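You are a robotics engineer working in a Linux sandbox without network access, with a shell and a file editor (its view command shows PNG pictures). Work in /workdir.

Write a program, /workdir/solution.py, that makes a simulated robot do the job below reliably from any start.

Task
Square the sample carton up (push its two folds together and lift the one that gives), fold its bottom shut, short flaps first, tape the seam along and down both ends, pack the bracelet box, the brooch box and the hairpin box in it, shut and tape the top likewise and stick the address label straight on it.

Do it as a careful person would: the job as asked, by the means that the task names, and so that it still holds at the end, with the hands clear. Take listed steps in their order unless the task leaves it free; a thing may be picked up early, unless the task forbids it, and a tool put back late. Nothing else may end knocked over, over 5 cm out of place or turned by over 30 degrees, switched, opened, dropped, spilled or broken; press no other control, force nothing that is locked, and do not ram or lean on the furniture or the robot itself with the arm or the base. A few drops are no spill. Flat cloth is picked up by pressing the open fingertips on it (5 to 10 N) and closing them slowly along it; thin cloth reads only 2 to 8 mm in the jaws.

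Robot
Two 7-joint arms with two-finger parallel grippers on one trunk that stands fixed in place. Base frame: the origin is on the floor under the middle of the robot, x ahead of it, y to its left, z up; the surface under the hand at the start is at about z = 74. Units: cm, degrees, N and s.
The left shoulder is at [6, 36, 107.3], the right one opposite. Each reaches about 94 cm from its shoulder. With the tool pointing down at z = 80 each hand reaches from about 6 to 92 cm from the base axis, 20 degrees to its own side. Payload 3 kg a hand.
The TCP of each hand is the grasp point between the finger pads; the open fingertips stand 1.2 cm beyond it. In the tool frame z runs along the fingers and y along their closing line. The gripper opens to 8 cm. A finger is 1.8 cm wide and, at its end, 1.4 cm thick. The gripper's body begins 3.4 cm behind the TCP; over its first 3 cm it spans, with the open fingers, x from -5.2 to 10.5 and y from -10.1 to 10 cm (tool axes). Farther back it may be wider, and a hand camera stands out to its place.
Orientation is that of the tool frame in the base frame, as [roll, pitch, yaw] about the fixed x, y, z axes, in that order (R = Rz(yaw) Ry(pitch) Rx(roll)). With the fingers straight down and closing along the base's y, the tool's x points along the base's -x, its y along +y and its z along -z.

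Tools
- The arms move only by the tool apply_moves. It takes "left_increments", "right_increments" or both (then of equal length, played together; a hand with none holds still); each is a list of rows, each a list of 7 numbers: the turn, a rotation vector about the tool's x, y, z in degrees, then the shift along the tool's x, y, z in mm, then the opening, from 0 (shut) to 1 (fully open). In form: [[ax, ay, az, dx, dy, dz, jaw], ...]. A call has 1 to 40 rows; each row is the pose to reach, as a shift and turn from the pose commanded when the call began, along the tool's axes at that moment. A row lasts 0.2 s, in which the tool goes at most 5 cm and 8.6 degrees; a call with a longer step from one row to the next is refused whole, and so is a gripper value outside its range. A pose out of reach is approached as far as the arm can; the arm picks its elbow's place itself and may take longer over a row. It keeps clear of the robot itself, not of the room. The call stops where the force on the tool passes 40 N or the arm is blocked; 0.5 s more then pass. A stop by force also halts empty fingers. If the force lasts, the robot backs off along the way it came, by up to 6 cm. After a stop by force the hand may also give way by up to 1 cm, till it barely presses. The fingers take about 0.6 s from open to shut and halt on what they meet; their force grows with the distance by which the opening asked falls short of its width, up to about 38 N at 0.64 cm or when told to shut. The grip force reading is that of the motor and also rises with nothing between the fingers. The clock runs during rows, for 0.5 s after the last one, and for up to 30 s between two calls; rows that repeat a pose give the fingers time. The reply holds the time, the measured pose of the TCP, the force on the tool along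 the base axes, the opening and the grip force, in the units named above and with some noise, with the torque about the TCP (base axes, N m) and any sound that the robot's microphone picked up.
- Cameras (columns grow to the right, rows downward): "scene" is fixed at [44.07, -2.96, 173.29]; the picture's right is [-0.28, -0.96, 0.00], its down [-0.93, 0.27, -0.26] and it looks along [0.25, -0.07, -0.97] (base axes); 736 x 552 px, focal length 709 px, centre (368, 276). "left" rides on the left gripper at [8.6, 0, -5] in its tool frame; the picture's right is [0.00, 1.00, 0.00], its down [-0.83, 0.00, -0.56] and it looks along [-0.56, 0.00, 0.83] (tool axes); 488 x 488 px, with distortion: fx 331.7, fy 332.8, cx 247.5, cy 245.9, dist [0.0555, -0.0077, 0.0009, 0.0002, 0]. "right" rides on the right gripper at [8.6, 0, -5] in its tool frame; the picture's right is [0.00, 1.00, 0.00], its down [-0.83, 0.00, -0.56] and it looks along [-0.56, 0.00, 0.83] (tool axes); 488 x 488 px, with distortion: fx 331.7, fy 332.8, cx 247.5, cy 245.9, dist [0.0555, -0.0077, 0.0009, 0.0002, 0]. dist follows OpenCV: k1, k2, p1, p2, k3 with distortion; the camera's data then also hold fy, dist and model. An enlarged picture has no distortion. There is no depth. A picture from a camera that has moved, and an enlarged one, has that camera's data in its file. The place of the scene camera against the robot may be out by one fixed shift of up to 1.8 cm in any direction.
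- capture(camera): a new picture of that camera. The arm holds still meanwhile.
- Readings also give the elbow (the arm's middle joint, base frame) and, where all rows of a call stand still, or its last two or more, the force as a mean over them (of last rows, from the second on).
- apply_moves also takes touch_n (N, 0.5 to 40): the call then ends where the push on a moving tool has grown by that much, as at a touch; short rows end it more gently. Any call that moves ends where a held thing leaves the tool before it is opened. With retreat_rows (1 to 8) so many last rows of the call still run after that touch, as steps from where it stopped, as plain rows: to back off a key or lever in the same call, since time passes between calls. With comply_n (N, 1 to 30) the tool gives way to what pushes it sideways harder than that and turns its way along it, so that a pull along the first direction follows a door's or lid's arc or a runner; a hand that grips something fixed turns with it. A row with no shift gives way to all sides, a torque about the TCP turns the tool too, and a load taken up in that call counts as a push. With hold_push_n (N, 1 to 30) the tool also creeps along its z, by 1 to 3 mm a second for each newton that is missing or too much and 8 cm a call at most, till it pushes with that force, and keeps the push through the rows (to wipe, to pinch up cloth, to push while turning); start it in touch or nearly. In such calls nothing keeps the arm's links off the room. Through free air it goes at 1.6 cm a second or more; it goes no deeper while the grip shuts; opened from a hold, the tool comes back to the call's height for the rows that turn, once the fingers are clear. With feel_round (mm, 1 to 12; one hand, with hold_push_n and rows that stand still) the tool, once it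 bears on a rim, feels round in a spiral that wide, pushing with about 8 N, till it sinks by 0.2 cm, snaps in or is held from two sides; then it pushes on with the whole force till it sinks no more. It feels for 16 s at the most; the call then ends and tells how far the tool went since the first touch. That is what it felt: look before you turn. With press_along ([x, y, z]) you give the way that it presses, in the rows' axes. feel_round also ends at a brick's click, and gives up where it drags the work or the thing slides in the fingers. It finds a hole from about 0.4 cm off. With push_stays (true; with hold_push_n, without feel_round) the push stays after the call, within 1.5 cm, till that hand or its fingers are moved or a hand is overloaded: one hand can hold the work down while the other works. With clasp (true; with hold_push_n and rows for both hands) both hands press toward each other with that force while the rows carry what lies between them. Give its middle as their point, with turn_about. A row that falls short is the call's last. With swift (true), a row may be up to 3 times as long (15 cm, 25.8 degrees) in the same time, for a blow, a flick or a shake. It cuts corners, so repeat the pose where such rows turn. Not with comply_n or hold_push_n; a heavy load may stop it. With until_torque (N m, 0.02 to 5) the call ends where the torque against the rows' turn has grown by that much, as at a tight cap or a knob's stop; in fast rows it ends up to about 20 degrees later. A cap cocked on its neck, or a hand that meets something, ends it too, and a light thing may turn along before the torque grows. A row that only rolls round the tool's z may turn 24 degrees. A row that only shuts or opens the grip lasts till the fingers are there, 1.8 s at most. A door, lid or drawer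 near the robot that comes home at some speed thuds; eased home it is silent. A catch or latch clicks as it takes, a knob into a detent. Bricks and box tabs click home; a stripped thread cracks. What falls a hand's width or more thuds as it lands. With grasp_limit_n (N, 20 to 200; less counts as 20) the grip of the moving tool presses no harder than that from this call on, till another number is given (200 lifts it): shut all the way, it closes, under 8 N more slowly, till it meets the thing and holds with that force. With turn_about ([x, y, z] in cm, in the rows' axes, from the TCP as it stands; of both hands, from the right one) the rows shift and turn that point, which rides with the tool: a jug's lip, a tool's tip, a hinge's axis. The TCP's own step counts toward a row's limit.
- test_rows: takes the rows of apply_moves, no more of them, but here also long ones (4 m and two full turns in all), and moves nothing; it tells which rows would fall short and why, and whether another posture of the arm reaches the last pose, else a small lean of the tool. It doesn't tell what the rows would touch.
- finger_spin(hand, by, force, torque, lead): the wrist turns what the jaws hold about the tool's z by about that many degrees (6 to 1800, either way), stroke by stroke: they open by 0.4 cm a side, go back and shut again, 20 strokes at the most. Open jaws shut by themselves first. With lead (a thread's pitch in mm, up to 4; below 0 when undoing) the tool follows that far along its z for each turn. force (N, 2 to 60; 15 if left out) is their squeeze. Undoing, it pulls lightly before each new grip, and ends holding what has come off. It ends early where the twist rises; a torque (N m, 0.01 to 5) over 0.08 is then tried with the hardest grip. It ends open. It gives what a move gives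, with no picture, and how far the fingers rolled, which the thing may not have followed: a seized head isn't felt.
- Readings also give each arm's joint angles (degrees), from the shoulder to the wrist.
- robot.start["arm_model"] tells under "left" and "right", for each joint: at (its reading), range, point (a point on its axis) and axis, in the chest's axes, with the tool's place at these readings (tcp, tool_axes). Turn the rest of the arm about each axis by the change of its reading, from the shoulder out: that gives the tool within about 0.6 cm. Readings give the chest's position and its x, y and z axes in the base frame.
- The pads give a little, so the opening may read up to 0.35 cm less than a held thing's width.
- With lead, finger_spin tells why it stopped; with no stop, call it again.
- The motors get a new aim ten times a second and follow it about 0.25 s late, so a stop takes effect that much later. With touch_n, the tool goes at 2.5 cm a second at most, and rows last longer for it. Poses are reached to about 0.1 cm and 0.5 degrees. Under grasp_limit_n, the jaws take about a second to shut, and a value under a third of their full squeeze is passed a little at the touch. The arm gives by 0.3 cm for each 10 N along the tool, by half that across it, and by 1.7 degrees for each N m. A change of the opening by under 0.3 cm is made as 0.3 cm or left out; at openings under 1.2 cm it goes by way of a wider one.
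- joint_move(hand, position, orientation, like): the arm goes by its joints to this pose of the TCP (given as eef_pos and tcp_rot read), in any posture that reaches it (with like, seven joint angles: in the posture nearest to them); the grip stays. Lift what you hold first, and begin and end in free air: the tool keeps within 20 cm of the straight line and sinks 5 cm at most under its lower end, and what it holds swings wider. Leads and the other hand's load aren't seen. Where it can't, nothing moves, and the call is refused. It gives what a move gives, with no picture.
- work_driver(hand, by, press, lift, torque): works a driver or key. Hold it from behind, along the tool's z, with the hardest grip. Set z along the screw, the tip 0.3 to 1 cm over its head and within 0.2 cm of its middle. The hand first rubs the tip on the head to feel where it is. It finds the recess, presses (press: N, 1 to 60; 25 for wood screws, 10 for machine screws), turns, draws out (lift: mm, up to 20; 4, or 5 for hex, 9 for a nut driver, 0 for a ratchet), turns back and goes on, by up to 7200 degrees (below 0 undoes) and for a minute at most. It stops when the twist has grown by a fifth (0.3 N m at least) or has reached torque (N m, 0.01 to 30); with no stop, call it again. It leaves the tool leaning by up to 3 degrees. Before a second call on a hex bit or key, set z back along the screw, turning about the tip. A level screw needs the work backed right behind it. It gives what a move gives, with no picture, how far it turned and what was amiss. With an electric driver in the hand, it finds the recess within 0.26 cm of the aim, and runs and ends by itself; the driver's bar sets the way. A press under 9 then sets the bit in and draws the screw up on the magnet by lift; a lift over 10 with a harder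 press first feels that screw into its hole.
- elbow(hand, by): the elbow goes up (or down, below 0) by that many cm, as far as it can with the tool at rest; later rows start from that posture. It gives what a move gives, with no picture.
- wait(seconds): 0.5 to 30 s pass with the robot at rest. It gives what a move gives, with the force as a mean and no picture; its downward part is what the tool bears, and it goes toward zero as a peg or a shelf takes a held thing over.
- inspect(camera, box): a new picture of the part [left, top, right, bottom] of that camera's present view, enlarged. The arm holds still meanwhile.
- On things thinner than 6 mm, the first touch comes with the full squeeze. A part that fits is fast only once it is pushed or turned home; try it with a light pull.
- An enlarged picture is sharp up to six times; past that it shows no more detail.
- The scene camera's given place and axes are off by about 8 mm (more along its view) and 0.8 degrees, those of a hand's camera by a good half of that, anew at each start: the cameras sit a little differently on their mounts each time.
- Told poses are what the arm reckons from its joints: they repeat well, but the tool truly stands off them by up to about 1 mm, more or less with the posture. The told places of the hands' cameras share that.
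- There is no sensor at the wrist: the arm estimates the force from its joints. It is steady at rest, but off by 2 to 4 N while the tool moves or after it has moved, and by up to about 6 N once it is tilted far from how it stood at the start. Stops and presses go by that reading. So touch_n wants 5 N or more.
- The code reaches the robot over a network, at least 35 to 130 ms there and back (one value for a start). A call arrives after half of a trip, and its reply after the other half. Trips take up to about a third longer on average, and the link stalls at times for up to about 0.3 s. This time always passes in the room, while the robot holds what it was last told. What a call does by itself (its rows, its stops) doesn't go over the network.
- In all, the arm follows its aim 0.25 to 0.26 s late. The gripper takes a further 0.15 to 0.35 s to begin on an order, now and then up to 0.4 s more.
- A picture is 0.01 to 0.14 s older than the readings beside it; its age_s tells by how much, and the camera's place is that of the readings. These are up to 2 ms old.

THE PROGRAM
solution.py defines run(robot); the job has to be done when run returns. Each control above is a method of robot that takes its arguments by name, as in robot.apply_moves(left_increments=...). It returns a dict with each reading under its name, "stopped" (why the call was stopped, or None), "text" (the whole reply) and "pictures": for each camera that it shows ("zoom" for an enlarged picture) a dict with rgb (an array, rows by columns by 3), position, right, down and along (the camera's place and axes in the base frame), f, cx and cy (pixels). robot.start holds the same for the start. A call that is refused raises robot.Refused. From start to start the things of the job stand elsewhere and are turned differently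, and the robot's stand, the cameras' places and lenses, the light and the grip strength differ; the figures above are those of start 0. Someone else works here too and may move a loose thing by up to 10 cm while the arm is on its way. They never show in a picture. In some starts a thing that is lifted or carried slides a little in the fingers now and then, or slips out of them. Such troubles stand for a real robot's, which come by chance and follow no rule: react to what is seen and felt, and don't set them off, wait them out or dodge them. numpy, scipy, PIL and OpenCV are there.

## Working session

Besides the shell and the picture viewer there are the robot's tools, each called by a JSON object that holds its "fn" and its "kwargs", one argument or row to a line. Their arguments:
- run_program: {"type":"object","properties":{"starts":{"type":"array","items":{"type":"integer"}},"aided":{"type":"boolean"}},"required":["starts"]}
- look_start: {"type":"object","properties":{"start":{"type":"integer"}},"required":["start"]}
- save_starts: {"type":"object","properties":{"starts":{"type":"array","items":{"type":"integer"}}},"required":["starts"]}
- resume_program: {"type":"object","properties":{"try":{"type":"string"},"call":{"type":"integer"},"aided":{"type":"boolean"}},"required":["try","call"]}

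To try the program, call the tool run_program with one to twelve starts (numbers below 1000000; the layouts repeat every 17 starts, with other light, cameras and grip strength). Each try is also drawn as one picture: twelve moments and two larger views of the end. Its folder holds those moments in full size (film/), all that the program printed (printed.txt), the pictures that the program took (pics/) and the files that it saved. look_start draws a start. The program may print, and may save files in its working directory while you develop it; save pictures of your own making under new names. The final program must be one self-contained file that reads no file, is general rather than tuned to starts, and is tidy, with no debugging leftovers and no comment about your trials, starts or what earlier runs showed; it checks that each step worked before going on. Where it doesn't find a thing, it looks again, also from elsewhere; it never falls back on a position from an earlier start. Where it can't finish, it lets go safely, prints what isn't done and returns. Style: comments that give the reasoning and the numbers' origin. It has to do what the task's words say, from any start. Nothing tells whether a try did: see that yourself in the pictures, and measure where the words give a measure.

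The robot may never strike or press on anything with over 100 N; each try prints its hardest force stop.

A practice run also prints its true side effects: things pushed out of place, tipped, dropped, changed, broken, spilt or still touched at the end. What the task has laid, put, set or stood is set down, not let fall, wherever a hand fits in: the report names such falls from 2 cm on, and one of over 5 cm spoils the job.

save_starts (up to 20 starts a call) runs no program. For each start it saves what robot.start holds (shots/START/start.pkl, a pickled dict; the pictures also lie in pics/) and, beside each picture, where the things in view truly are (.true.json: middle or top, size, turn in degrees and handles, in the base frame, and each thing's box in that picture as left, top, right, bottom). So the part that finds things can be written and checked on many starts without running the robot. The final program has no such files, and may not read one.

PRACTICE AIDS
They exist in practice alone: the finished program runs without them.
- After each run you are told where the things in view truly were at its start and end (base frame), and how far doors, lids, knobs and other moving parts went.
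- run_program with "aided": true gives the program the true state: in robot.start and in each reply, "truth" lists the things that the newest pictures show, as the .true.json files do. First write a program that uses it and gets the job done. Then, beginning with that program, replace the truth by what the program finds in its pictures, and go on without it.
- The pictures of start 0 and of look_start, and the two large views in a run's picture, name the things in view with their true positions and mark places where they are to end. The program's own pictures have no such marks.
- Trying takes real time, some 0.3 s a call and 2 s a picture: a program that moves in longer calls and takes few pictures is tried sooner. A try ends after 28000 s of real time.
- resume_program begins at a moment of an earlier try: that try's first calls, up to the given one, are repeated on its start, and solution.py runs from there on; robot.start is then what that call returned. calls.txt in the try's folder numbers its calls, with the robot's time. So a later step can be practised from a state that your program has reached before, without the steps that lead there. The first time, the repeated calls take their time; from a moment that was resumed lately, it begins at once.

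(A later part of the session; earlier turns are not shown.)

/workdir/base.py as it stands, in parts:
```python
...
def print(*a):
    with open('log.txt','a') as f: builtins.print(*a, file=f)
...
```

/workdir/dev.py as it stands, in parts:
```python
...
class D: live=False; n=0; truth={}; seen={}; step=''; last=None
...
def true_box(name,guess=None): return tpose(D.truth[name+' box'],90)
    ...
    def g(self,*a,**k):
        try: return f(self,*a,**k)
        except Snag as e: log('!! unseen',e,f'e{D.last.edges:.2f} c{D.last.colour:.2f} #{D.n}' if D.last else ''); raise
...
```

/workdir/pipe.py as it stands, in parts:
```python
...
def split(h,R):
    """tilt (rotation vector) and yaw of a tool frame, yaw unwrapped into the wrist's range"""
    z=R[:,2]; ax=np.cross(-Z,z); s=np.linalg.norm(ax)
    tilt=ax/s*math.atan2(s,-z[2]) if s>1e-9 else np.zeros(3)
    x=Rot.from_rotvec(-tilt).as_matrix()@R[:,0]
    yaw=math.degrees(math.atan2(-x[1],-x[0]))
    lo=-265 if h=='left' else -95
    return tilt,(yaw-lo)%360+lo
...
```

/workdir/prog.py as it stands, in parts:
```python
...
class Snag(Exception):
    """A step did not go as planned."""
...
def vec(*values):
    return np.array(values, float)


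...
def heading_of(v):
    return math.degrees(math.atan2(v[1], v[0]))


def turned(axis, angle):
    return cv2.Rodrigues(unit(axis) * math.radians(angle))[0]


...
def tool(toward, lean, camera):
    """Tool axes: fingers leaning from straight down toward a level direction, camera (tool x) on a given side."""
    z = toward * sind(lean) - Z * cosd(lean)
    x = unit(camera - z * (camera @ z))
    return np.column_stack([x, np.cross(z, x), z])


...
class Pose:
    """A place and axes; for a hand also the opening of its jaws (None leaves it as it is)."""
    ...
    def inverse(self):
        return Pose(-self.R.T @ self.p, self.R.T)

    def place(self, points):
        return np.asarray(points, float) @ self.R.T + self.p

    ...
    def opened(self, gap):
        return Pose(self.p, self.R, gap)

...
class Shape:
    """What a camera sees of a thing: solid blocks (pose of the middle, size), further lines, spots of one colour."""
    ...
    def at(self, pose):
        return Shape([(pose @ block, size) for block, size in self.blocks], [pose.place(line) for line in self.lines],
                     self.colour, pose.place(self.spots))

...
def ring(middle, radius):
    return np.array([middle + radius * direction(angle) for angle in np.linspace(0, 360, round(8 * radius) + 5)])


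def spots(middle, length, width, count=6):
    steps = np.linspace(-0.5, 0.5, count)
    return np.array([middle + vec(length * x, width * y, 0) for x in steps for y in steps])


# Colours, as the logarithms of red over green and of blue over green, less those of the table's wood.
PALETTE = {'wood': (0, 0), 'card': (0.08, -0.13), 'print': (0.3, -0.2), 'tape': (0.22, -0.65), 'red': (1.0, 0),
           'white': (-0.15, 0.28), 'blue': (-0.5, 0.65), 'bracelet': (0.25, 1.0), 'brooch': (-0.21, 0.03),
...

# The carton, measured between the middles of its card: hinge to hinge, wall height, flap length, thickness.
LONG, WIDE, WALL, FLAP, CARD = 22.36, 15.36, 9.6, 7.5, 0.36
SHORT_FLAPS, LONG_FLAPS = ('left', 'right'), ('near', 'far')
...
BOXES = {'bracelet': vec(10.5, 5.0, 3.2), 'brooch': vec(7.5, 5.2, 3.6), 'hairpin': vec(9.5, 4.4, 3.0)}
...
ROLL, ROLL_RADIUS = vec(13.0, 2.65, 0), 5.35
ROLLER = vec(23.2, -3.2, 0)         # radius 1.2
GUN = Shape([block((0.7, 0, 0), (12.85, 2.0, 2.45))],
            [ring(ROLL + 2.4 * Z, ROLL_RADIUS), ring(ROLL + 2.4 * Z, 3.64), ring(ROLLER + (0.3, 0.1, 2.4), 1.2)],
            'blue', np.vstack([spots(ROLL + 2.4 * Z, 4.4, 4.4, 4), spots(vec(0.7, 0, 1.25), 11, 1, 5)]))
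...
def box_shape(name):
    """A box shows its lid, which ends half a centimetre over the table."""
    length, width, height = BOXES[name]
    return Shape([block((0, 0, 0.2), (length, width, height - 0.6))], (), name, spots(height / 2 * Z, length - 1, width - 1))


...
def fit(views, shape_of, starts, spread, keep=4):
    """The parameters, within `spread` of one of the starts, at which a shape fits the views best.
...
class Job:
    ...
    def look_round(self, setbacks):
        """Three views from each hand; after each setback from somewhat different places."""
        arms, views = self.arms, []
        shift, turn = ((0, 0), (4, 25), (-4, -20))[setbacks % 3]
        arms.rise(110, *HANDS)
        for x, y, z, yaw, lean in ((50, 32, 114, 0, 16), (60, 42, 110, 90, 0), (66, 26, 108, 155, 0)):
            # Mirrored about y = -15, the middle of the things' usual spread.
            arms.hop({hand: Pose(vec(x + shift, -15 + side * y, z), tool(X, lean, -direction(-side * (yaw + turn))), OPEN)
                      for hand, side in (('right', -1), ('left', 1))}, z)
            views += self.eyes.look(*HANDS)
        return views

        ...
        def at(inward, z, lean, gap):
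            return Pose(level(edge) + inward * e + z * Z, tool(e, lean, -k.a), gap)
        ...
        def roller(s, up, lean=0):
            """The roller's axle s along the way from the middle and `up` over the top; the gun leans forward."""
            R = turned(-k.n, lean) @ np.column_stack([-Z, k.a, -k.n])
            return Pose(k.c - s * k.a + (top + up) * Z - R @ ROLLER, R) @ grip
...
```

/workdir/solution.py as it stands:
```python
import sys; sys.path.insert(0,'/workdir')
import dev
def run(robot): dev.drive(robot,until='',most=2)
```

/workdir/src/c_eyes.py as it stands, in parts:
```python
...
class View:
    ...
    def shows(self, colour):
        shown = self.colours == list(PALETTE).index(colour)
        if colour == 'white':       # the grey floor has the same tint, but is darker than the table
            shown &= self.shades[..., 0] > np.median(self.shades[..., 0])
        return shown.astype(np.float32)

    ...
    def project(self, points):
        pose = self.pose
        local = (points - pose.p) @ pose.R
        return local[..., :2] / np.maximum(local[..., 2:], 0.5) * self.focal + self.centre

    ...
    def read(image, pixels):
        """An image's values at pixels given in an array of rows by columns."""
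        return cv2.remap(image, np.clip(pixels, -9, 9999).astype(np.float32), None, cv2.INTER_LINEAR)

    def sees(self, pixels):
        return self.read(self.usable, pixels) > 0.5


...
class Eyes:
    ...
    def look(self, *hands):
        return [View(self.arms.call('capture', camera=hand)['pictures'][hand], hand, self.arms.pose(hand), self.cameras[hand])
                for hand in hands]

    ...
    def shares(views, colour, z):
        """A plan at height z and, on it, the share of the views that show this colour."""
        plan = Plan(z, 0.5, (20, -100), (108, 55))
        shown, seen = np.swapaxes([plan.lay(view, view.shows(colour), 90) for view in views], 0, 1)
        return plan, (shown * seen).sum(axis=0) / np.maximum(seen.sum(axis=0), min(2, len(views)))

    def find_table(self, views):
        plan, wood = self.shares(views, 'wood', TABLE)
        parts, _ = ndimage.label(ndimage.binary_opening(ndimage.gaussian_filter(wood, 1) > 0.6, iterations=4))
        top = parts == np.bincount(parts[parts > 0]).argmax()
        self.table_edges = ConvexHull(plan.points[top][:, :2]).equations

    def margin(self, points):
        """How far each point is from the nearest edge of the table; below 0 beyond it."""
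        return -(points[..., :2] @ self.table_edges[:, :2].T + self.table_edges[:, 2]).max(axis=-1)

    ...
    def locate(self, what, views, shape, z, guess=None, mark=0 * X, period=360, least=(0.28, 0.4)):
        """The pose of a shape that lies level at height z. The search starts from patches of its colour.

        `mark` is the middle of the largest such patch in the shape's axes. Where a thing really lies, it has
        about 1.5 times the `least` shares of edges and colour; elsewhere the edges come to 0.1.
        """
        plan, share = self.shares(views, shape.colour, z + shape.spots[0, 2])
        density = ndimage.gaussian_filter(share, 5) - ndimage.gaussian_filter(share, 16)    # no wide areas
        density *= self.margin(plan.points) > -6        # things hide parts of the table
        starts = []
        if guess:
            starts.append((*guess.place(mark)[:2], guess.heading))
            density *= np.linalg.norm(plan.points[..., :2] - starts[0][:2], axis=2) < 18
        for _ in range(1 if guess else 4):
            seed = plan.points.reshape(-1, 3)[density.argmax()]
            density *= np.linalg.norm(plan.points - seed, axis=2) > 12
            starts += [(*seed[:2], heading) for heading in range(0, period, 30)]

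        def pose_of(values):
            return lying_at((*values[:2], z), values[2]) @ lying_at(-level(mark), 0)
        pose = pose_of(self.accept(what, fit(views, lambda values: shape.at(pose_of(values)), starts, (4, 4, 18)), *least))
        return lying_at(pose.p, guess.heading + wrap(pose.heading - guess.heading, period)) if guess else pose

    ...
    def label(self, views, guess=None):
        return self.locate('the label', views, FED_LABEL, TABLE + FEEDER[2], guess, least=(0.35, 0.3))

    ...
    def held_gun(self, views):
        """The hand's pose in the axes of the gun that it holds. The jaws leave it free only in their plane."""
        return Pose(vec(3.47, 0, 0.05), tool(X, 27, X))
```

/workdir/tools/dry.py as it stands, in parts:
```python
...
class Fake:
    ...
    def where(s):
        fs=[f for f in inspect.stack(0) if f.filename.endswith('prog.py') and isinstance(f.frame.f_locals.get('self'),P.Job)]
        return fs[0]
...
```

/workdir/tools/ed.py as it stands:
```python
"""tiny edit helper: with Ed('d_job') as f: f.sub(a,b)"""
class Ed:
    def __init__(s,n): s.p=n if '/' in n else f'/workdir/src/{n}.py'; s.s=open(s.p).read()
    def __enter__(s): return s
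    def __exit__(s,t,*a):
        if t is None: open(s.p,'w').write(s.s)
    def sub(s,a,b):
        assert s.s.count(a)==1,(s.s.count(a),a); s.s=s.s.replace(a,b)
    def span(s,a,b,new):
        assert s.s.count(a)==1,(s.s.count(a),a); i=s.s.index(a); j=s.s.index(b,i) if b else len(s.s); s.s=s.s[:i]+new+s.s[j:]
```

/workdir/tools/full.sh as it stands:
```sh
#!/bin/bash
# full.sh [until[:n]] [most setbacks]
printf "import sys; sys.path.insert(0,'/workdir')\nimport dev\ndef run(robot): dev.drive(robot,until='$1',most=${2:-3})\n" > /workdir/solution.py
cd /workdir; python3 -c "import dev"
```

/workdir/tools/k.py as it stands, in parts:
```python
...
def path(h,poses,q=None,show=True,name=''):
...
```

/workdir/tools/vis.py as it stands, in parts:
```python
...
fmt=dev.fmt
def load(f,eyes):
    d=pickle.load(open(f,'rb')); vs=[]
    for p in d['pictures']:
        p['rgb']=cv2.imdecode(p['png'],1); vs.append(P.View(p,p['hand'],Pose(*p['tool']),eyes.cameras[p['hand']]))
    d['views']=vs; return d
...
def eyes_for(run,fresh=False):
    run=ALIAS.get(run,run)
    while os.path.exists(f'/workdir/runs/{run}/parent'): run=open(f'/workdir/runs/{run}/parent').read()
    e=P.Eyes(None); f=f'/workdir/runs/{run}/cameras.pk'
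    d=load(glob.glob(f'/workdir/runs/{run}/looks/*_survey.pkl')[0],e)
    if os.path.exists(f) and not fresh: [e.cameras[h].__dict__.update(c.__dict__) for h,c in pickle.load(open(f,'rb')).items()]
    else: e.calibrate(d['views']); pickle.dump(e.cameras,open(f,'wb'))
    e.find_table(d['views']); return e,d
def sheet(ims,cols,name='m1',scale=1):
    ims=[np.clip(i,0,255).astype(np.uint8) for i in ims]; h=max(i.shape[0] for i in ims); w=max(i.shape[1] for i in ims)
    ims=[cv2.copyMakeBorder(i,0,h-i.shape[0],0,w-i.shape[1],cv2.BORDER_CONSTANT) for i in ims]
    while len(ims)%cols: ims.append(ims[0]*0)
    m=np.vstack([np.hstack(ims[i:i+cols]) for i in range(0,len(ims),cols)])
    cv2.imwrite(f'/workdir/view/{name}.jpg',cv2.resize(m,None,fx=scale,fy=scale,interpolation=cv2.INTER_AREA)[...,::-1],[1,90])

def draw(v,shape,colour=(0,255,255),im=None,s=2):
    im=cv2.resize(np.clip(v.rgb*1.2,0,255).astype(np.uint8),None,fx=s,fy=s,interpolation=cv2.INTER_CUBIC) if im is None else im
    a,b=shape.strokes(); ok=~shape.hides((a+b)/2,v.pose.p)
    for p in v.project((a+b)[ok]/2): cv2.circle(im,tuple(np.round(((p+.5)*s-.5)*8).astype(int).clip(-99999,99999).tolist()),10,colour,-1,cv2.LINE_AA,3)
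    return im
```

View /workdir/view/m1.jpg

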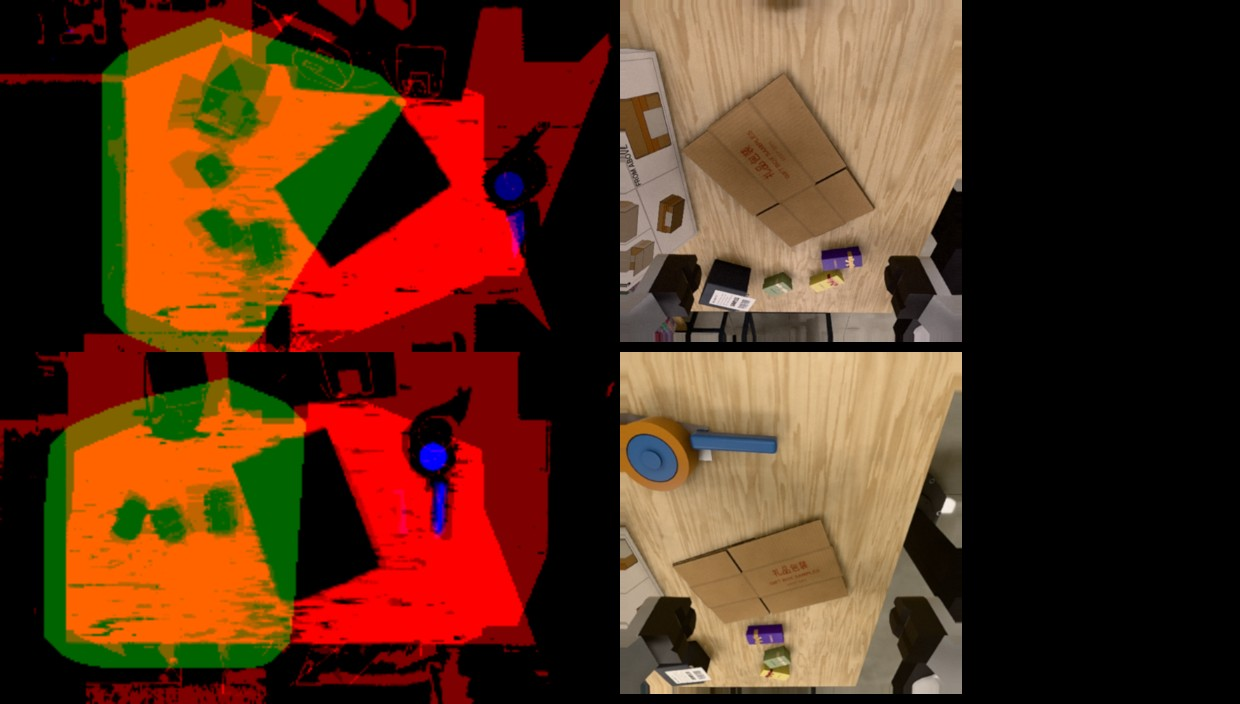

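```bash
cd /workdir && PYTHONPATH=tools python3 - <<'EOF'
from ed import Ed
with Ed('b_things') as f:
    f.span("PALETTE = {","\n# The carton, measured","""PALETTE = {'wood': (0, 0), 'card': (0.11, -0.17), 'print': (0.32, -0.23), 'tape': (0.24, -0.68), 'red': (1.0, 0),
           'white': (-0.13, 0.26), 'blue': (-0.48, 0.62), 'bracelet': (0.27, 1.0), 'brooch': (-0.19, 0),
           'hairpin': (-0.06, -0.25)}
""")
with Ed('c_eyes') as f:
    f.sub('''        plan, wood = self.shares(views, 'wood', TABLE)
        parts, _ = ndimage.label(ndimage.binary_opening(ndimage.gaussian_filter(wood, 1) > 0.6, iterations=4))
''','''        """The table is the largest area of wood, with the carton on it."""
        (plan, wood), (_, card) = (self.shares(views, colour, TABLE) for colour in ('wood', 'card'))
        parts, _ = ndimage.label(ndimage.binary_opening(ndimage.gaussian_filter(wood + card, 1) > 0.6, iterations=4))
''')
    f.sub("density *= self.margin(plan.points) > -6        # things hide parts of the table","density *= np.where(self.margin(plan.points) > -6, 1, 0.2)      # the room has all colours")
with Ed('d_job') as f:
    f.sub("((50, 32, 114, 0, 16), (60, 42, 110, 90, 0), (66, 26, 108, 155, 0))","((50, 36, 114, 0, 16), (60, 46, 110, 90, 0), (66, 30, 108, 155, 0))")
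    f.sub("y = -15, the middle","y = -19, the middle")
    f.sub("-15 + side * y","-19 + side * y")
EOF
python3 tools/t_survey.py 067_start4 074_start{0,3,7,8,9,13} 075_start17 075_start24 | sed 's/ \[[-0-9. ]*\] [-0-9.]* e/ e/g'
python3 - <<'EOF'
import json,glob
for i in range(17):
    T={}
    for f in glob.glob(f'/workdir/shots/{i}/pics/*.true.json'):
        d=json.load(open(f)); d=d if isinstance(d,list) else d.get('things',d)
        for t in d: T[t['name']]=t
    print(i,' | '.join(f"{k.split()[-1][:4]} {T[k]['centre'][0]:.0f},{T[k]['centre'][1]:.0f} {T[k]['yaw']:.0f}" if k in T else '-' for k in ('blue tape gun','address label','sample carton','bracelet box','brooch box','hairpin box')))
EOF
```

```text
067_start4 table[5.9 15.5 26.0 15.5] | carton e0.39 c0.31 | gun e0.67 c0.98 | label e0.71 c0.74 | brace e0.62 c0.85 | brooc e0.58 c0.83 | hairp e0.57 c0.75 7.6
074_start0 table[5.5 15.5 23.0 16.0] | carton e0.37 c0.29 | gun e0.68 c0.97 | label e0.71 c0.84 | brace e0.60 c0.83 | brooc e0.57 c0.85 | hairp e0.54 c0.75 8.1
074_start3 table[1.1 8.4 8.3 8.1] | carton e0.36 c0.31 | gun e0.70 c0.79 | label e0.65 c0.58 | brace e0.67 c0.59 | brooc e0.56 c0.82 | hairp the hairpin box is not to be seen 7.5
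074_start7 table[-3.8 5.6 13.5 13.5] | carton e0.35 c0.35 | gun e0.71 c0.90 | label e0.69 c0.74 | brace e0.62 c0.80 | brooc e0.61 c0.91 | hairp e0.55 c0.77 7.6
074_start8 table[14.9 8.1 8.3 8.4] | carton e0.38 c0.36 | gun e0.75 c0.76 | label e0.67 c0.79 | brace e0.56 c0.70 | brooc e0.57 c0.84 | hairp e0.54 c0.74 7.4
074_start9 table[0.9 10.6 23.0 15.8] | carton e0.37 c0.28 | gun e0.70 c0.86 | label e0.66 c0.60 | brace e0.60 c0.84 | brooc e0.56 c0.85 | hairp e0.53 c0.75 7.2
074_start13 table[0.5 10.1 13.3 13.0] | carton ?[70.8 -31.5 0.0] e0.35 c0.35 | gun e0.70 c0.66 | label e0.67 c0.79 | brace e0.56 c0.76 | brooc e0.54 c0.84 | hairp e0.52 c0.75 7.6
075_start17 table[5.5 15.1 21.5 15.8] | carton e0.34 c0.23 | gun e0.66 c0.84 | label e0.71 c0.75 | brace e0.62 c0.81 | brooc e0.59 c0.83 | hairp e0.55 c0.68 8.4
075_start24 table[-4.7 5.1 14.1 14.6] | carton e0.36 c0.31 | gun e0.70 c0.85 | label e0.65 c0.67 | brace e0.69 c0.82 | brooc e0.61 c0.89 | hairp e0.48 c0.68 7.7
0 gun 67,-52 -23 | labe 73,19 -100 | cart 65,-18 -82 | box 69,1 -71 | box 57,6 -169 | box 52,20 26
1 gun 64,-63 -9 | labe 79,3 -65 | - | box 64,-7 43 | box 50,20 -126 | box 49,7 39
2 - | labe 84,-2 -84 | - | box 70,-5 139 | box 55,-10 152 | box 66,8 34
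3 - | labe 85,-1 -92 | cart 73,-32 -86 | box 73,-12 -14 | box 64,-9 126 | box 70,9 -90
4 gun 69,-51 13 | labe 78,18 -98 | cart 66,-14 -93 | box 68,7 150 | box 52,12 -61 | box 51,26 151
5 gun 65,-53 -8 | labe 83,13 -93 | cart 62,-18 -71 | box 72,8 -147 | box 57,6 -18 | box 60,28 -96
6 - | labe 85,-3 -95 | cart 71,-32 -111 | box 60,-10 -139 | box 49,-10 -76 | box 57,13 -44
7 - | labe 89,1 -115 | cart 76,-26 -102 | box 76,2 -4 | box 81,19 95 | box 54,-6 -114
8 - | labe 77,1 -115 | cart 57,-30 -55 | box 47,-11 102 | box 65,2 123 | box 50,-0 126
9 gun 78,-54 -3 | labe 91,11 -78 | - | box 68,-0 -85 | box 65,12 116 | box 66,22 -113
10 - | labe 85,9 -89 | cart 65,-25 -94 | box 74,-2 -75 | box 65,14 -99 | box 51,-7 92
11 - | labe 88,9 -98 | cart 77,-22 -99 | box 74,-0 -32 | box 63,-3 94 | box 74,14 -169
12 gun 77,-57 18 | labe 88,6 -62 | cart 63,-24 -62 | box 67,-4 -69 | box 59,14 -2 | box 72,16 -143
13 - | labe 78,4 -96 | - | box 60,-7 -177 | box 46,0 -57 | box 83,21 166
14 gun 63,-56 7 | labe 80,10 -108 | cart 60,-19 -101 | box 53,11 -41 | box 65,-1 37 | box 59,27 178
15 gun 70,-54 24 | labe 86,9 -74 | cart 68,-8 -91 | box 71,11 -99 | box 53,9 -12 | box 69,28 110
16 - | labe 82,-0 -86 | cart 70,-33 -108 | box 57,-14 70 | box 70,-9 -6 | box 69,7 11
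```

```bash
cd /workdir && cat > exp.py <<'EOF'
import sys,copy; sys.path.insert(0,'/workdir/tools')
from vis import *
ims=[]
cols=np.array([(0,0,0),(120,80,40),(200,60,60),(255,140,0),(255,0,0),(255,255,255),(0,100,255),(150,0,255),(0,255,0),(255,255,0)])
for run in ['074_start3','075_start24']:
    e,d=eyes_for(run); vs=d['views']
    for v in vs[0:6:2]: ims.append(cols[v.colours])
    print([ (h,c.wood) for h,c in e.cameras.items()])
    T=pickle.load(open(f'runs/{run}/looks/survey_truth.pk','rb'))
sheet(ims,3,scale=.7)
for run in ['067_start4']+[f'074_start{i}' for i in (0,3,7,8,9,13)]+['075_start17','075_start24']:
    e,d=eyes_for(run); vs=d['views']; f=f'runs/{run}/looks/survey_truth.pk'
    dev.D.truth=pickle.load(open(f,'rb')) if os.path.exists(f) else d['truth']; o=run
    for n in BOXES:
        s=box_shape(n).at(dev.true_box(n)).spots; t=[]
        for v in vs[::2]:
            px=v.project(s[None]); ok=v.sees(px)
            if ok.mean()>.8: t.append(np.median(v.read(v.shades,px)[ok],axis=0)[1:]-v.camera.wood)
        o+=f' {n[:4]}'+fmt(np.mean(t,0),2)
    print(o)
EOF
python3 exp.py
```

```text
[('left', array([ 0.17, -0.31], dtype=float32)), ('right', array([ 0.16, -0.29], dtype=float32))]
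[('left', array([ 0.24, -0.32], dtype=float32)), ('right', array([ 0.21, -0.29], dtype=float32))]
067_start4 brac[0.37 1.36] broo[-0.22 0.03] hair[-0.07 -0.27]
074_start0 brac[0.28 1.19] broo[-0.21 0.03] hair[-0.07 -0.26]
074_start3 brac[0.29 1.18] broo[-0.21 0.03] hair[-0.11 -0.11]
074_start7 brac[0.40 1.36] broo[-0.23 0.02] hair[-0.07 -0.29]
074_start8 brac[0.51 1.44] broo[-0.22 0.04] hair[-0.07 -0.24]
074_start9 brac[0.30 1.23] broo[-0.22 0.03] hair[-0.07 -0.22]
074_start13 brac[0.20 1.05] broo[-0.21 0.03] hair[-0.08 -0.28]
075_start17 brac[0.20 1.05] broo[-0.20 0.03] hair[-0.07 -0.16]
075_start24 brac[0.25 1.12] broo[-0.22 0.01] hair[-0.07 -0.24]
```

View /workdir/view/m1.jpg

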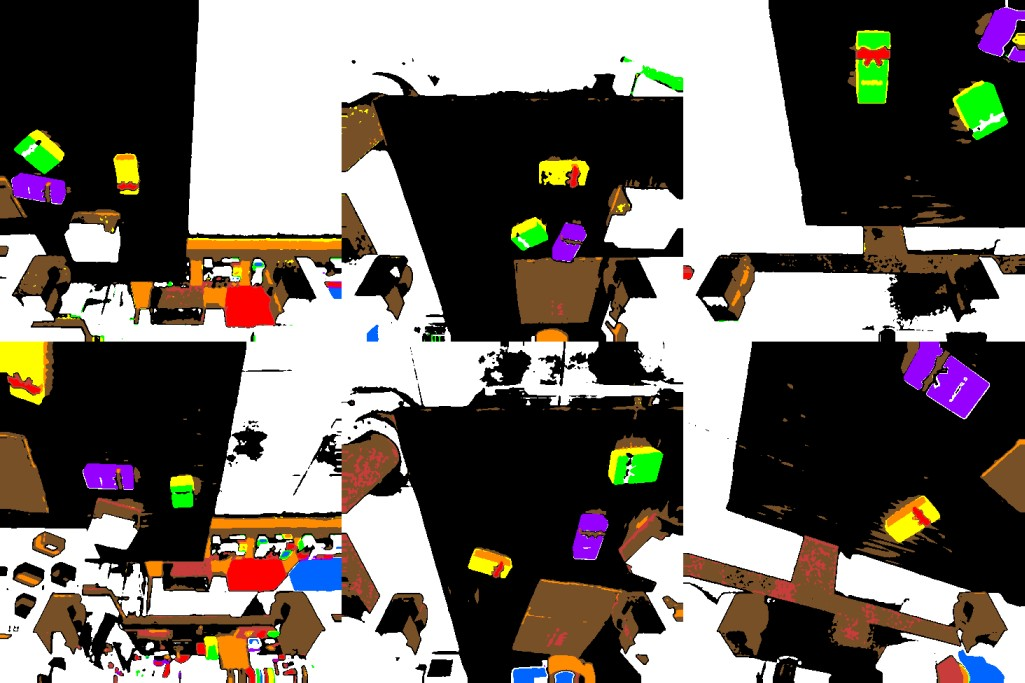

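```bash
cd /workdir && cat > exp.py <<'EOF'
import sys,copy; sys.path.insert(0,'/workdir/tools')
from vis import *
rows={n:[] for n in BOXES}
for run in ['067_start4']+[f'074_start{i}' for i in (0,3,7,8,9,13)]+['075_start17','075_start24']:
    e,d=eyes_for(run); vs=d['views']; f=f'runs/{run}/looks/survey_truth.pk'
    dev.D.truth=pickle.load(open(f,'rb')) if os.path.exists(f) else d['truth']
    L=[(n,dev.true_box(n),v) for n in BOXES for v in vs[::2]]
    for f in glob.glob(f'runs/{run}/looks/*_box.pkl'):
        q=load(f,e)
        if q['true']: L+=[(q['name'],q['true'],v) for v in q['views']]
    for n,b,v in L:
        px=v.project(box_shape(n).at(b).spots[None]); ok=v.sees(px)
        if ok.mean()>.8: rows[n].append([*np.median(v.read(v.rgb,px)[ok],axis=0),*(np.median(v.read(v.shades,px)[ok],axis=0)-[np.median(v.shades[...,0][v.shows('wood')>0]),*v.camera.wood]),v.read(v.shows(n),px)[ok].mean()])
for n in ('brooch','hairpin'):
    r=np.array(rows[n]); print(n,len(r)); print(np.percentile(r,[0,10,50,90,100],axis=0)); print(r[r[:,-1]<.55])
EOF
python3 exp.py
```

```text
brooch 41
[[117.42 117.49  85.93  -0.17  -0.23  -0.03   0.78]
 [133.36 140.95 104.15  -0.09  -0.22  -0.     0.81]
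 [156.27 161.94 123.53  -0.01  -0.22   0.03   0.83]
 [189.84 199.08 152.34   0.04  -0.2    0.05   0.91]
 [206.25 217.42 168.83   0.11  -0.18   0.06   0.94]]
[]
hairpin 32
[[152.65 129.48  58.9   -0.11  -0.15  -0.42   0.  ]
 [193.15 159.59  87.4    0.05  -0.09  -0.31   0.73]
 [226.97 201.98 117.92   0.14  -0.07  -0.23   0.78]
 [254.65 233.3  146.23   0.2   -0.06  -0.12   0.78]
 [254.94 250.41 160.15   0.24  -0.06  -0.09   0.83]]
[[245.4  224.44 146.98   0.12  -0.08  -0.09   0.44]
 [254.67 250.41 160.15   0.17  -0.15  -0.12   0.  ]]
```

```bash
cd /workdir && PYTHONPATH=tools python3 - <<'EOF'
from ed import Ed
with Ed('b_things') as f:
    f.sub("'brooch': (-0.19, 0)","'brooch': (-0.21, 0.03)"); f.sub("(-0.06, -0.25)","(-0.09, -0.19)"); f.sub("(0.27, 1.0)","(0.3, 1.1)")
with Ed('c_eyes') as f:
    f.sub("least=(0.28, 0.4))","least=(0.3, 0.25))")
EOF
python3 tools/t_survey.py 074_start{3,7,8} 075_start17 | sed 's/ \[[-0-9. ]*\] [-0-9.]* e/ e/g'; python3 tools/t_looks.py box,gun,label,carton 10 075_start24 075_start17 | awk '{print}' | cut -c1-110
```

```text
074_start3 table[1.1 8.4 8.3 8.1] | carton e0.36 c0.31 | gun e0.70 c0.79 | label e0.65 c0.58 | brace e0.66 c0.58 | brooc e0.56 c0.81 | hairp e0.56 c0.75 9.0
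074_start7 table[-3.8 5.6 13.5 13.5] | carton e0.35 c0.35 | gun e0.71 c0.90 | label e0.69 c0.74 | brace e0.62 c0.78 | brooc e0.61 c0.89 | hairp e0.55 c0.76 8.6
074_start8 table[14.9 8.1 8.3 8.4] | carton e0.38 c0.36 | gun e0.75 c0.76 | label e0.67 c0.79 | brace e0.56 c0.68 | brooc e0.57 c0.83 | hairp e0.54 c0.75 8.2
075_start17 table[5.5 15.1 21.5 15.8] | carton e0.34 c0.23 | gun e0.66 c0.84 | label e0.71 c0.75 | brace e0.62 c0.79 | brooc e0.59 c0.82 | hairp e0.55 c0.70 8.4
075 0026_box [-0.1 -0.0] 0.2 bracelet e0.80 c0.82 0.3s
075 0037_box [0.0 0.0] -0.0 bracelet e0.71 c0.84 0.4s
075 0043_box [0.0 0.0] 0.0 hairpin e0.71 c0.79 0.3s
075 0054_box [0.0 -0.0] 0.0 hairpin e0.72 c0.79 0.3s
075 0059_carton lyi 1 [0.0 -0.2] -0.6 e0.36 c0.30 0.5s
075 0067_carton lyi 1 [-3.4 -16.0] 5.5 e0.37 c0.30 0.5s
075 0075_carton lyi 1 [-3.9 -18.4] 10.6 e0.36 c0.31 0.4s
075 0080_carton lyi 2 [0.0 0.3] -0.2 e0.37 c0.34 1.0s
075 0095_carton lyi 2 [-0.0 0.2] -0.2 skew 22/22 e0.35 c0.34 1.8s
075 0111_carton bot 2 [-0.2 0.0] -0.2 skew 27/26 e0.39 c0.00 2.0s
075 0136_carton bot 2 [-0.0 0.0] 0.1 left 49/68 right 90/90 e0.41 c0.00 3.2s
075 0149_carton bot 2 [-0.0 0.0] 0.4 left 112/113 right 113/114 e0.41 c0.00 2.9s
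075 0165_carton bot 1 [0.2 0.1] -0.4 e0.51 c0.00 0.5s
075 0168_gun [-0.1 -0.0] 0.5  e0.76 c1.00 0.3s
075 0170_gun [-0.1 -0.0] 0.6  e0.75 c1.00 0.4s
075 0206_gun [-0.0 -0.0] 0.6  e0.77 c1.00 0.3s
075 0212_carton bot 2 [0.0 0.0] -0.4 e0.35 c0.00 0.9s
075 0225_carton upr 2 [-0.0 0.0] -0.1 e0.35 c0.00 1.1s
075 0237_carton upr 2 [-0.0 0.0] -0.4 near -74/-76 far -71/-74 e0.43 c0.00 3.0s
075 0239_carton upr 1 [0.1 0.0] -0.3 e0.43 c0.00 0.5s
075 0243_box [0.0 -0.0] -0.5 brooch e0.68 c0.84 0.3s
075 0252_carton upr 2 [0.1 0.1] -0.4 e0.32 c0.00 0.8s
075 0259_carton upr 1 [0.1 -0.0] -0.4 e0.44 c0.00 0.5s
075 0264_box [0.0 -0.0] -0.1 hairpin e0.70 c0.78 0.3s
075 0273_carton upr 2 [0.0 0.1] -0.7 e0.28 c0.00 0.8s
075 0280_carton upr 1 [0.1 0.0] -0.3 e0.44 c0.00 0.5s
075 0285_box [0.1 0.0] -0.1 bracelet e0.74 c0.89 0.3s
075 0294_carton upr 2 [0.1 0.1] -0.6 e0.30 c0.00 0.9s
075 0314_carton upr 2 [0.1 0.1] 0.2 left 94/95 right 94/95 e0.49 c0.00 2.5s
075 0330_carton upr 1 [0.0 0.0] -0.5 e0.55 c0.00 0.4s
075 0333_gun [-0.1 -0.1] 0.6  e0.77 c1.00 0.3s
075 0335_gun [-0.0 -0.1] 0.6  e0.75 c1.00 0.3s
075 0371_gun [-0.1 0.0] 0.2  e0.79 c1.00 0.3s
075 0377_carton upr 2 [-0.1 0.0] -0.4 e0.34 c0.00 0.9s
075 0398_carton upr 6 [-0.1 0.0] -0.3 left 88/95 right 90/94 near 76/90 far 71/90 e0.38 c0.00 8.2s
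075 0418_carton upr 6 [-0.1 0.0] -0.2 left 109/95 right 82/94 near 75/90 far 107/90 e0.36 c0.00 7.9s
075 0018_box [-0.1 -0.0] 0.1 brooch e0.67 c0.83 0.4s
075 0029_box [-0.0 0.0] 0.3 brooch e0.72 c0.86 0.3s
075 0035_box [-0.1 -0.0] -0.2 bracelet e0.75 c0.83 0.4s
075 0046_box [-0.1 0.0] 0.0 bracelet e0.74 c0.81 0.5s
075 0051_carton lyi 1 [-0.1 -0.1] -0.4 e0.37 c0.24 0.5s
075 0059_carton lyi 1 [-0.0 -0.1] -0.7 e0.39 c0.24 0.5s
075 0064_carton lyi 2 [-0.1 0.2] -0.3 e0.35 c0.29 1.0s
075 0079_carton lyi 2 [-0.0 -0.2] -0.2 skew 22/22 e0.35 c0.31 1.9s
075 0095_carton bot 2 [-0.1 0.0] -0.4 skew 26/26 e0.38 c0.00 2.3s
075 0120_carton bot 2 [-0.1 0.0] 0.2 left 50/69 right 84/85 e0.42 c0.00 3.3s
075 0133_carton bot 2 [-0.1 -0.0] -0.3 left 112/112 right 113/113 e0.42 c0.00 3.3s
075 0149_carton bot 1 [0.1 0.1] 0.0 e0.47 c0.00 0.5s
075 0152_gun [-0.1 0.1] -0.5  e0.76 c1.00 0.3s
075 0154_gun [-0.0 0.1] -0.5  e0.81 c1.00 0.3s
075 0192_carton bot 6 [-0.1 -0.0] 0.0 skew 88/87 left 103/98 right 120/99 near 54/53 far 53/53 e0.41 c0.00 9.8
075 0209_carton bot 1 [-0.0 0.1] -0.2 e0.45 c0.00 0.5s
075 0212_gun [-0.1 0.1] -0.3  e0.76 c1.00 0.3s
075 0214_gun [-0.1 0.1] -0.3  e0.81 c1.00 0.3s
```

```bash
cd /workdir && cat > exp.py <<'EOF'
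import sys,copy; sys.path.insert(0,'/workdir/tools')
from vis import *
sl=lambda g: math.degrees(math.asin(g.R[0,2]))
def grip_of(v): return Pose(vec(v[0],0,v[1]),tool(X,v[2],X))
ims=[]
for run in ['075_start24','074_start0','074_start3','074_start7','074_start9','070_start4']:
    e,_=eyes_for(run)
    for f in sorted(glob.glob(f'runs/{run}/looks/*heldgun.pkl'))[:6]:
        d=load(f,e); vs=d['views']; t=d['true']; tl=vs[-1].tool; o=f[5:8]+f[14:17]+f[-16:-12]+f' true {t.p[0]:.2f} {t.p[2]:.2f} {sl(t):.1f}'
        for use in ([vs[-1:],vs] if len(vs)>1 else [vs]):
            r=fit(use,lambda v: GUN.at(tl@grip_of(v).inverse()),[(3.5,0.1,27)],(2.5,1,10)); g=grip_of(r.values)
            o+=f" | {fmt(r.values,2)} e{r.edges:.2f} c{r.colour:.2f} err{fmt(t.place(g.inverse().place(ROLLER))-ROLLER,1)}"
        print(o)
        if len(vs)>1 and len(ims)<2: ims+=[draw(v,GUN.at(tl@t.inverse())) for v in vs]
sheet(ims,2,scale=.65)
EOF
python3 exp.py
```

```text
07524/0176 true 3.39 0.11 27.8 | [3.81 -0.81 34.23] e0.74 c0.44 err[-0.4 0.0 -1.3]
07524/0180 true 3.43 0.07 27.7 | [3.66 -0.79 32.52] e0.78 c0.44 err[-0.2 0.0 -0.8] | [3.66 -0.79 32.52] e0.78 c0.44 err[-0.2 0.0 -0.8]
07524/0200 true 3.43 0.09 26.1 | [3.67 -0.74 32.34] e0.68 c0.44 err[-0.3 0.0 -1.3]
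07524/0341 true 3.51 0.12 27.2 | [3.93 -0.80 34.64] e0.74 c0.44 err[-0.5 0.0 -1.6]
07524/0345 true 3.52 0.15 27.6 | [3.61 -0.54 30.99] e0.82 c0.44 err[-0.1 0.0 -0.5] | [3.61 -0.54 30.99] e0.82 c0.44 err[-0.1 0.0 -0.5]
07524/0365 true 3.44 0.14 26.8 | [3.63 -0.65 31.63] e0.76 c0.44 err[-0.2 0.0 -0.9]
0740/l0156 true 3.47 0.05 27.1 | [3.38 0.56 24.46] e0.63 c0.32 err[0.1 0.0 0.4]
0740/l0159 true 3.53 0.03 27.3 | [3.70 -0.53 33.32] e0.75 c0.32 err[-0.2 0.0 -1.5]
0740/l0178 true 3.50 0.11 26.3 | [3.73 -0.69 32.29] e0.76 c0.32 err[-0.3 0.0 -1.2]
0740/l0180 true 3.43 0.09 27.0 | [3.40 0.34 24.65] e0.65 c0.32 err[0.0 0.0 0.6]
0740/l0321 true 3.47 0.03 27.0 | [3.43 0.31 24.39] e0.64 c0.32 err[0.0 0.0 0.6]
0740/l0324 true 3.46 0.06 26.8 | [3.68 -0.55 33.68] e0.70 c0.32 err[-0.3 0.0 -1.7]Traceback (most recent call last):
  File "/workdir/exp.py", line 9, in <module>
    d=load(f,e); vs=d['views']; t=d['true']; tl=vs[-1].tool; o=f[5:8]+f[14:17]+f[-16:-12]+f' true {t.p[0]:.2f} {t.p[2]:.2f} {sl(t):.1f}'
                                  ~^^^^^^^^
KeyError: 'true'
```

View /workdir/view/m1.jpg

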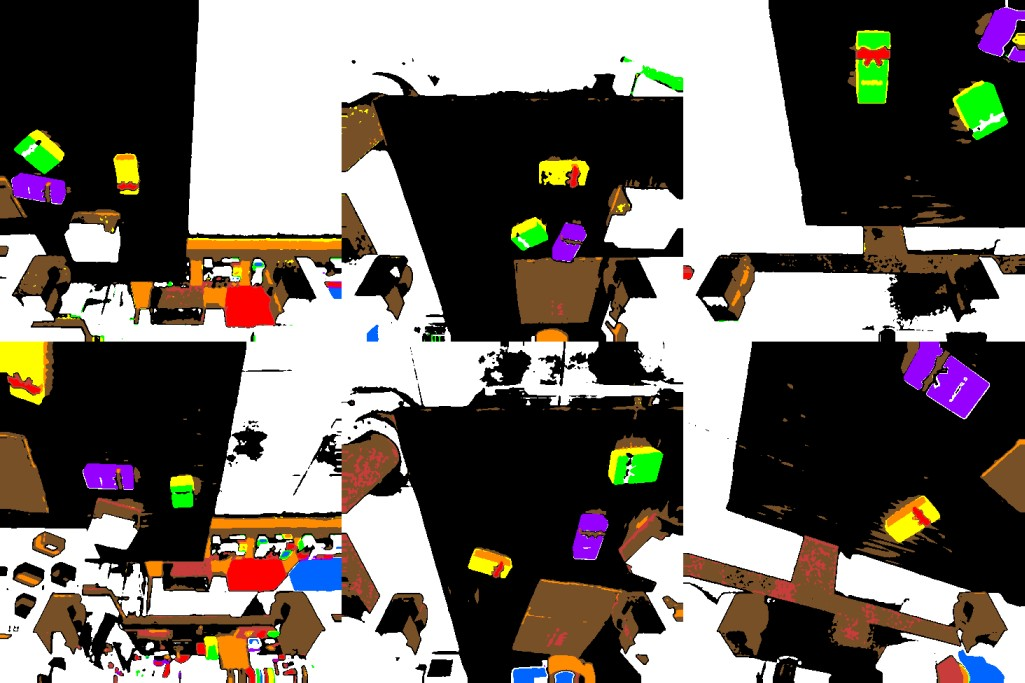

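```bash
cd /workdir && sed -i "s/,'074_start0','074_start3','074_start7','074_start9','070_start4'\]/]/" exp.py && python3 exp.py >/dev/null
```

```text
(no output)
```

View /workdir/view/m1.jpg

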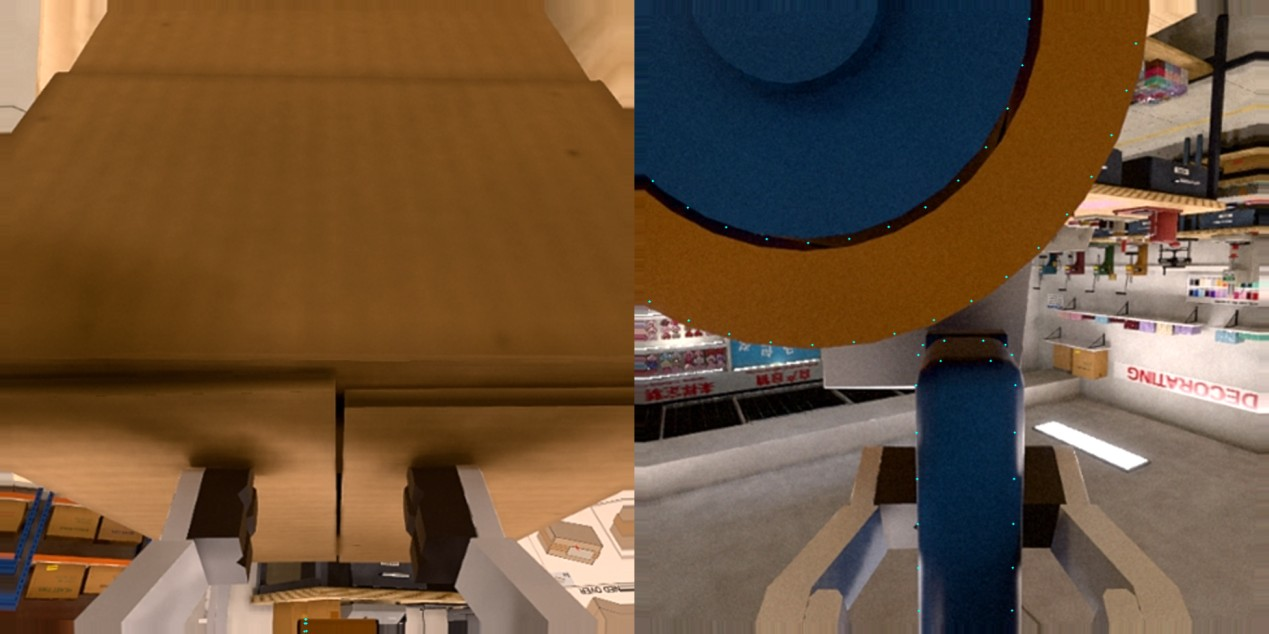

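```bash
cd /workdir && cat > exp.py <<'EOF'
import sys,copy; sys.path.insert(0,'/workdir/tools')
from vis import *
sl=lambda g: math.degrees(math.asin(g.R[0,2]))
TAIL=vec(-5,0,1.2)
def grip_of(v): return Pose(TAIL+v[0]*X,turned(Y,v[1]))@Pose(vec(3.47,0,0.08)-TAIL,tool(X,27,X))
RIM=Shape([],[ring(ROLL+2.4*Z,5.35)],'blue',spots(ROLL+2.4*Z,4.4,4.4,4))
for run in ['075_start24','074_start0','074_start3','074_start9','074_start13']:
    e,_=eyes_for(run)
    for f in sorted(glob.glob(f'runs/{run}/looks/*heldgun.pkl'))[:5]:
        d=load(f,e); vs=d['views']; t=d.get('true'); tl=vs[-1].tool
        if not t: continue
        o=f[5:8]+f[14:17]+f[-16:-12]+f' true {t.p[0]:.2f} {t.p[2]:.2f} {sl(t):.1f}'
        for S in (GUN,RIM):
            r=fit(vs[-1:],lambda v: S.at(tl@grip_of(v).inverse()),[(0,0)],(2.5,8)); g=grip_of(r.values)
            o+=f" | {fmt(r.values,2)} e{r.edges:.2f} c{r.colour:.2f} err{fmt(t.place(g.inverse().place(ROLLER))-ROLLER,2)}"
        print(o)
EOF
python3 exp.py
```

```text
07524/0176 true 3.39 0.11 27.8 | [0.00 0.09] e0.67 c0.44 err[-0.08 0.00 0.33] | [0.07 -0.62] e0.71 c0.50 err[-0.16 0.00 -0.02]
07524/0180 true 3.43 0.07 27.7 | [-0.11 1.16] e0.82 c0.41 err[0.08 0.00 0.78] | [-0.10 1.12] e0.90 c0.44 err[0.07 0.00 0.77]
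07524/0200 true 3.43 0.09 26.1 | [-0.10 1.81] e0.75 c0.39 err[0.09 0.00 0.59] | [-0.07 1.34] e0.74 c0.37 err[0.06 0.00 0.36]
07524/0341 true 3.51 0.12 27.2 | [0.13 -0.17] e0.67 c0.43 err[-0.09 0.00 0.01] | [0.18 -0.64] e0.71 c0.50 err[-0.15 0.00 -0.22]
07524/0345 true 3.52 0.15 27.6 | [-0.01 -0.02] e0.78 c0.44 err[0.06 0.00 0.27] | [0.02 -0.03] e0.87 c0.50 err[0.03 0.00 0.27]
0740/l0156 true 3.47 0.05 27.1 | [-0.01 0.30] e0.68 c0.32 err[0.02 0.00 0.13] | [0.08 -2.41] e0.59 c0.19 err[-0.16 0.00 -1.20]
0740/l0159 true 3.53 0.03 27.3 | [-0.05 1.22] e0.68 c0.29 err[0.12 0.00 0.65] | [0.00 -2.45] e0.66 c0.19 err[-0.01 0.00 -1.16]
0740/l0178 true 3.50 0.11 26.3 | [-0.03 1.08] e0.77 c0.29 err[0.08 0.00 0.33] | [-0.00 0.31] e0.83 c0.19 err[0.04 0.00 -0.06]
0740/l0180 true 3.43 0.09 27.0 | [0.00 -0.05] e0.67 c0.32 err[-0.04 0.00 -0.02] | [0.13 -3.35] e0.59 c0.18 err[-0.28 0.00 -1.63]
0740/l0321 true 3.47 0.03 27.0 | [0.03 0.15] e0.66 c0.32 err[-0.02 0.00 0.04] | [0.15 -3.27] e0.54 c0.18 err[-0.26 0.00 -1.64]
```

```bash
cd /workdir && PYTHONPATH=tools python3 - <<'EOF'
from ed import Ed
with Ed('d_job') as f:
    f.span('''        for attempt in range(3):
            over = Pose(self.label.p''','''        arms.go('left', pose, step=1)
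        arms.grip('left', 0)
        arms.go('left', [pose.opened(0) + rise''','''        pose, u = self.label @ grip, self.label.R[:, 0]
        arms.hop({'left': pose + (9 * Z - 6 * u)}, 102, {'left': [-heading_of(pose.p - SHOULDER['left']) - 40, 58, 48, 95, -125, 35, 12]})
        for attempt in range(3):
            was, self.label = self.label, self.eyes.label(self.eyes.look('left'), self.label)
            pose, u = self.label @ grip, self.label.R[:, 0]
            if np.linalg.norm(self.label.p - was.p) < 1.5:
                break
            arms.go('left', pose + (9 * Z - 6 * u), settle=2)
        arms.go('left', pose + (1 * Z - 4 * u))
''')
    f.span('''        for attempt in range(3):
            was, self.gun = self.gun, self.eyes.gun(''','''        arms.go('right', pose + (-0.3 * Z), step=0.3)''','''        for attempt in range(4):
            arms.go('right', self.gun @ grip + 11 * Z, settle=2)
            was, self.gun = self.gun, self.eyes.gun(self.eyes.look('right'), self.gun)
            pose = self.gun @ grip
            if np.linalg.norm(self.gun.p - was.p) < 1.5:
                arms.go('right', pose + 4.5 * Z)
                if not arms.go('right', pose + 0.8 * Z, step=0.5, touch_n=8):
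                    break
        else:
            raise Snag("the fingers do not get down beside the gun's handle")
        self.gun_home = self.gun_home or self.gun
''')
    f.sub("        self.gun_home = self.gun_home or self.gun\n        self.label","        self.label")
    f.sub('''        arms.go('right', roller(-17, 4), settle=3)
        grip = self.eyes.held_gun(self.eyes.look(*HANDS))
        arms.go('right', [roller(-17, 1), roller(-15, -5.3, 6)])
''','''        arms.go('right', [roller(-17, 4), roller(-16, 0.8)], settle=3)
        grip = self.eyes.held_gun(self.eyes.look(*HANDS))
        arms.go('right', roller(-15, -5.3, 6))
''')
    f.sub(" / (1 if len(views) == 1 else 1)","")
with Ed('b_things') as f:
    f.sub('''        """The angles that a step may have changed."""
        return ('skew',) * (self.skew < 92) + (SHORT_FLAPS + LONG_FLAPS) * (self.skew > 80)
''','''        """The angles that may have changed and that can be seen."""
        if self.skew < 80:
            return ('skew',)
        return LONG_FLAPS if self.flaps['near'] > 20 else ('skew',) + SHORT_FLAPS + LONG_FLAPS
''')
with Ed('d_job') as f:
    f.sub('''        searches = [functools.partial(eyes.carton, views, k, k.loose) for k in (self.carton, self.next_carton) if k]
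''','''        searches = [functools.partial(eyes.carton, views, k, () if k.stage in self.taped else k.loose)
                    for k in (self.carton, self.next_carton) if k]
''')
EOF
bash tools/full.sh "" 2
```

```text
(no output)
```

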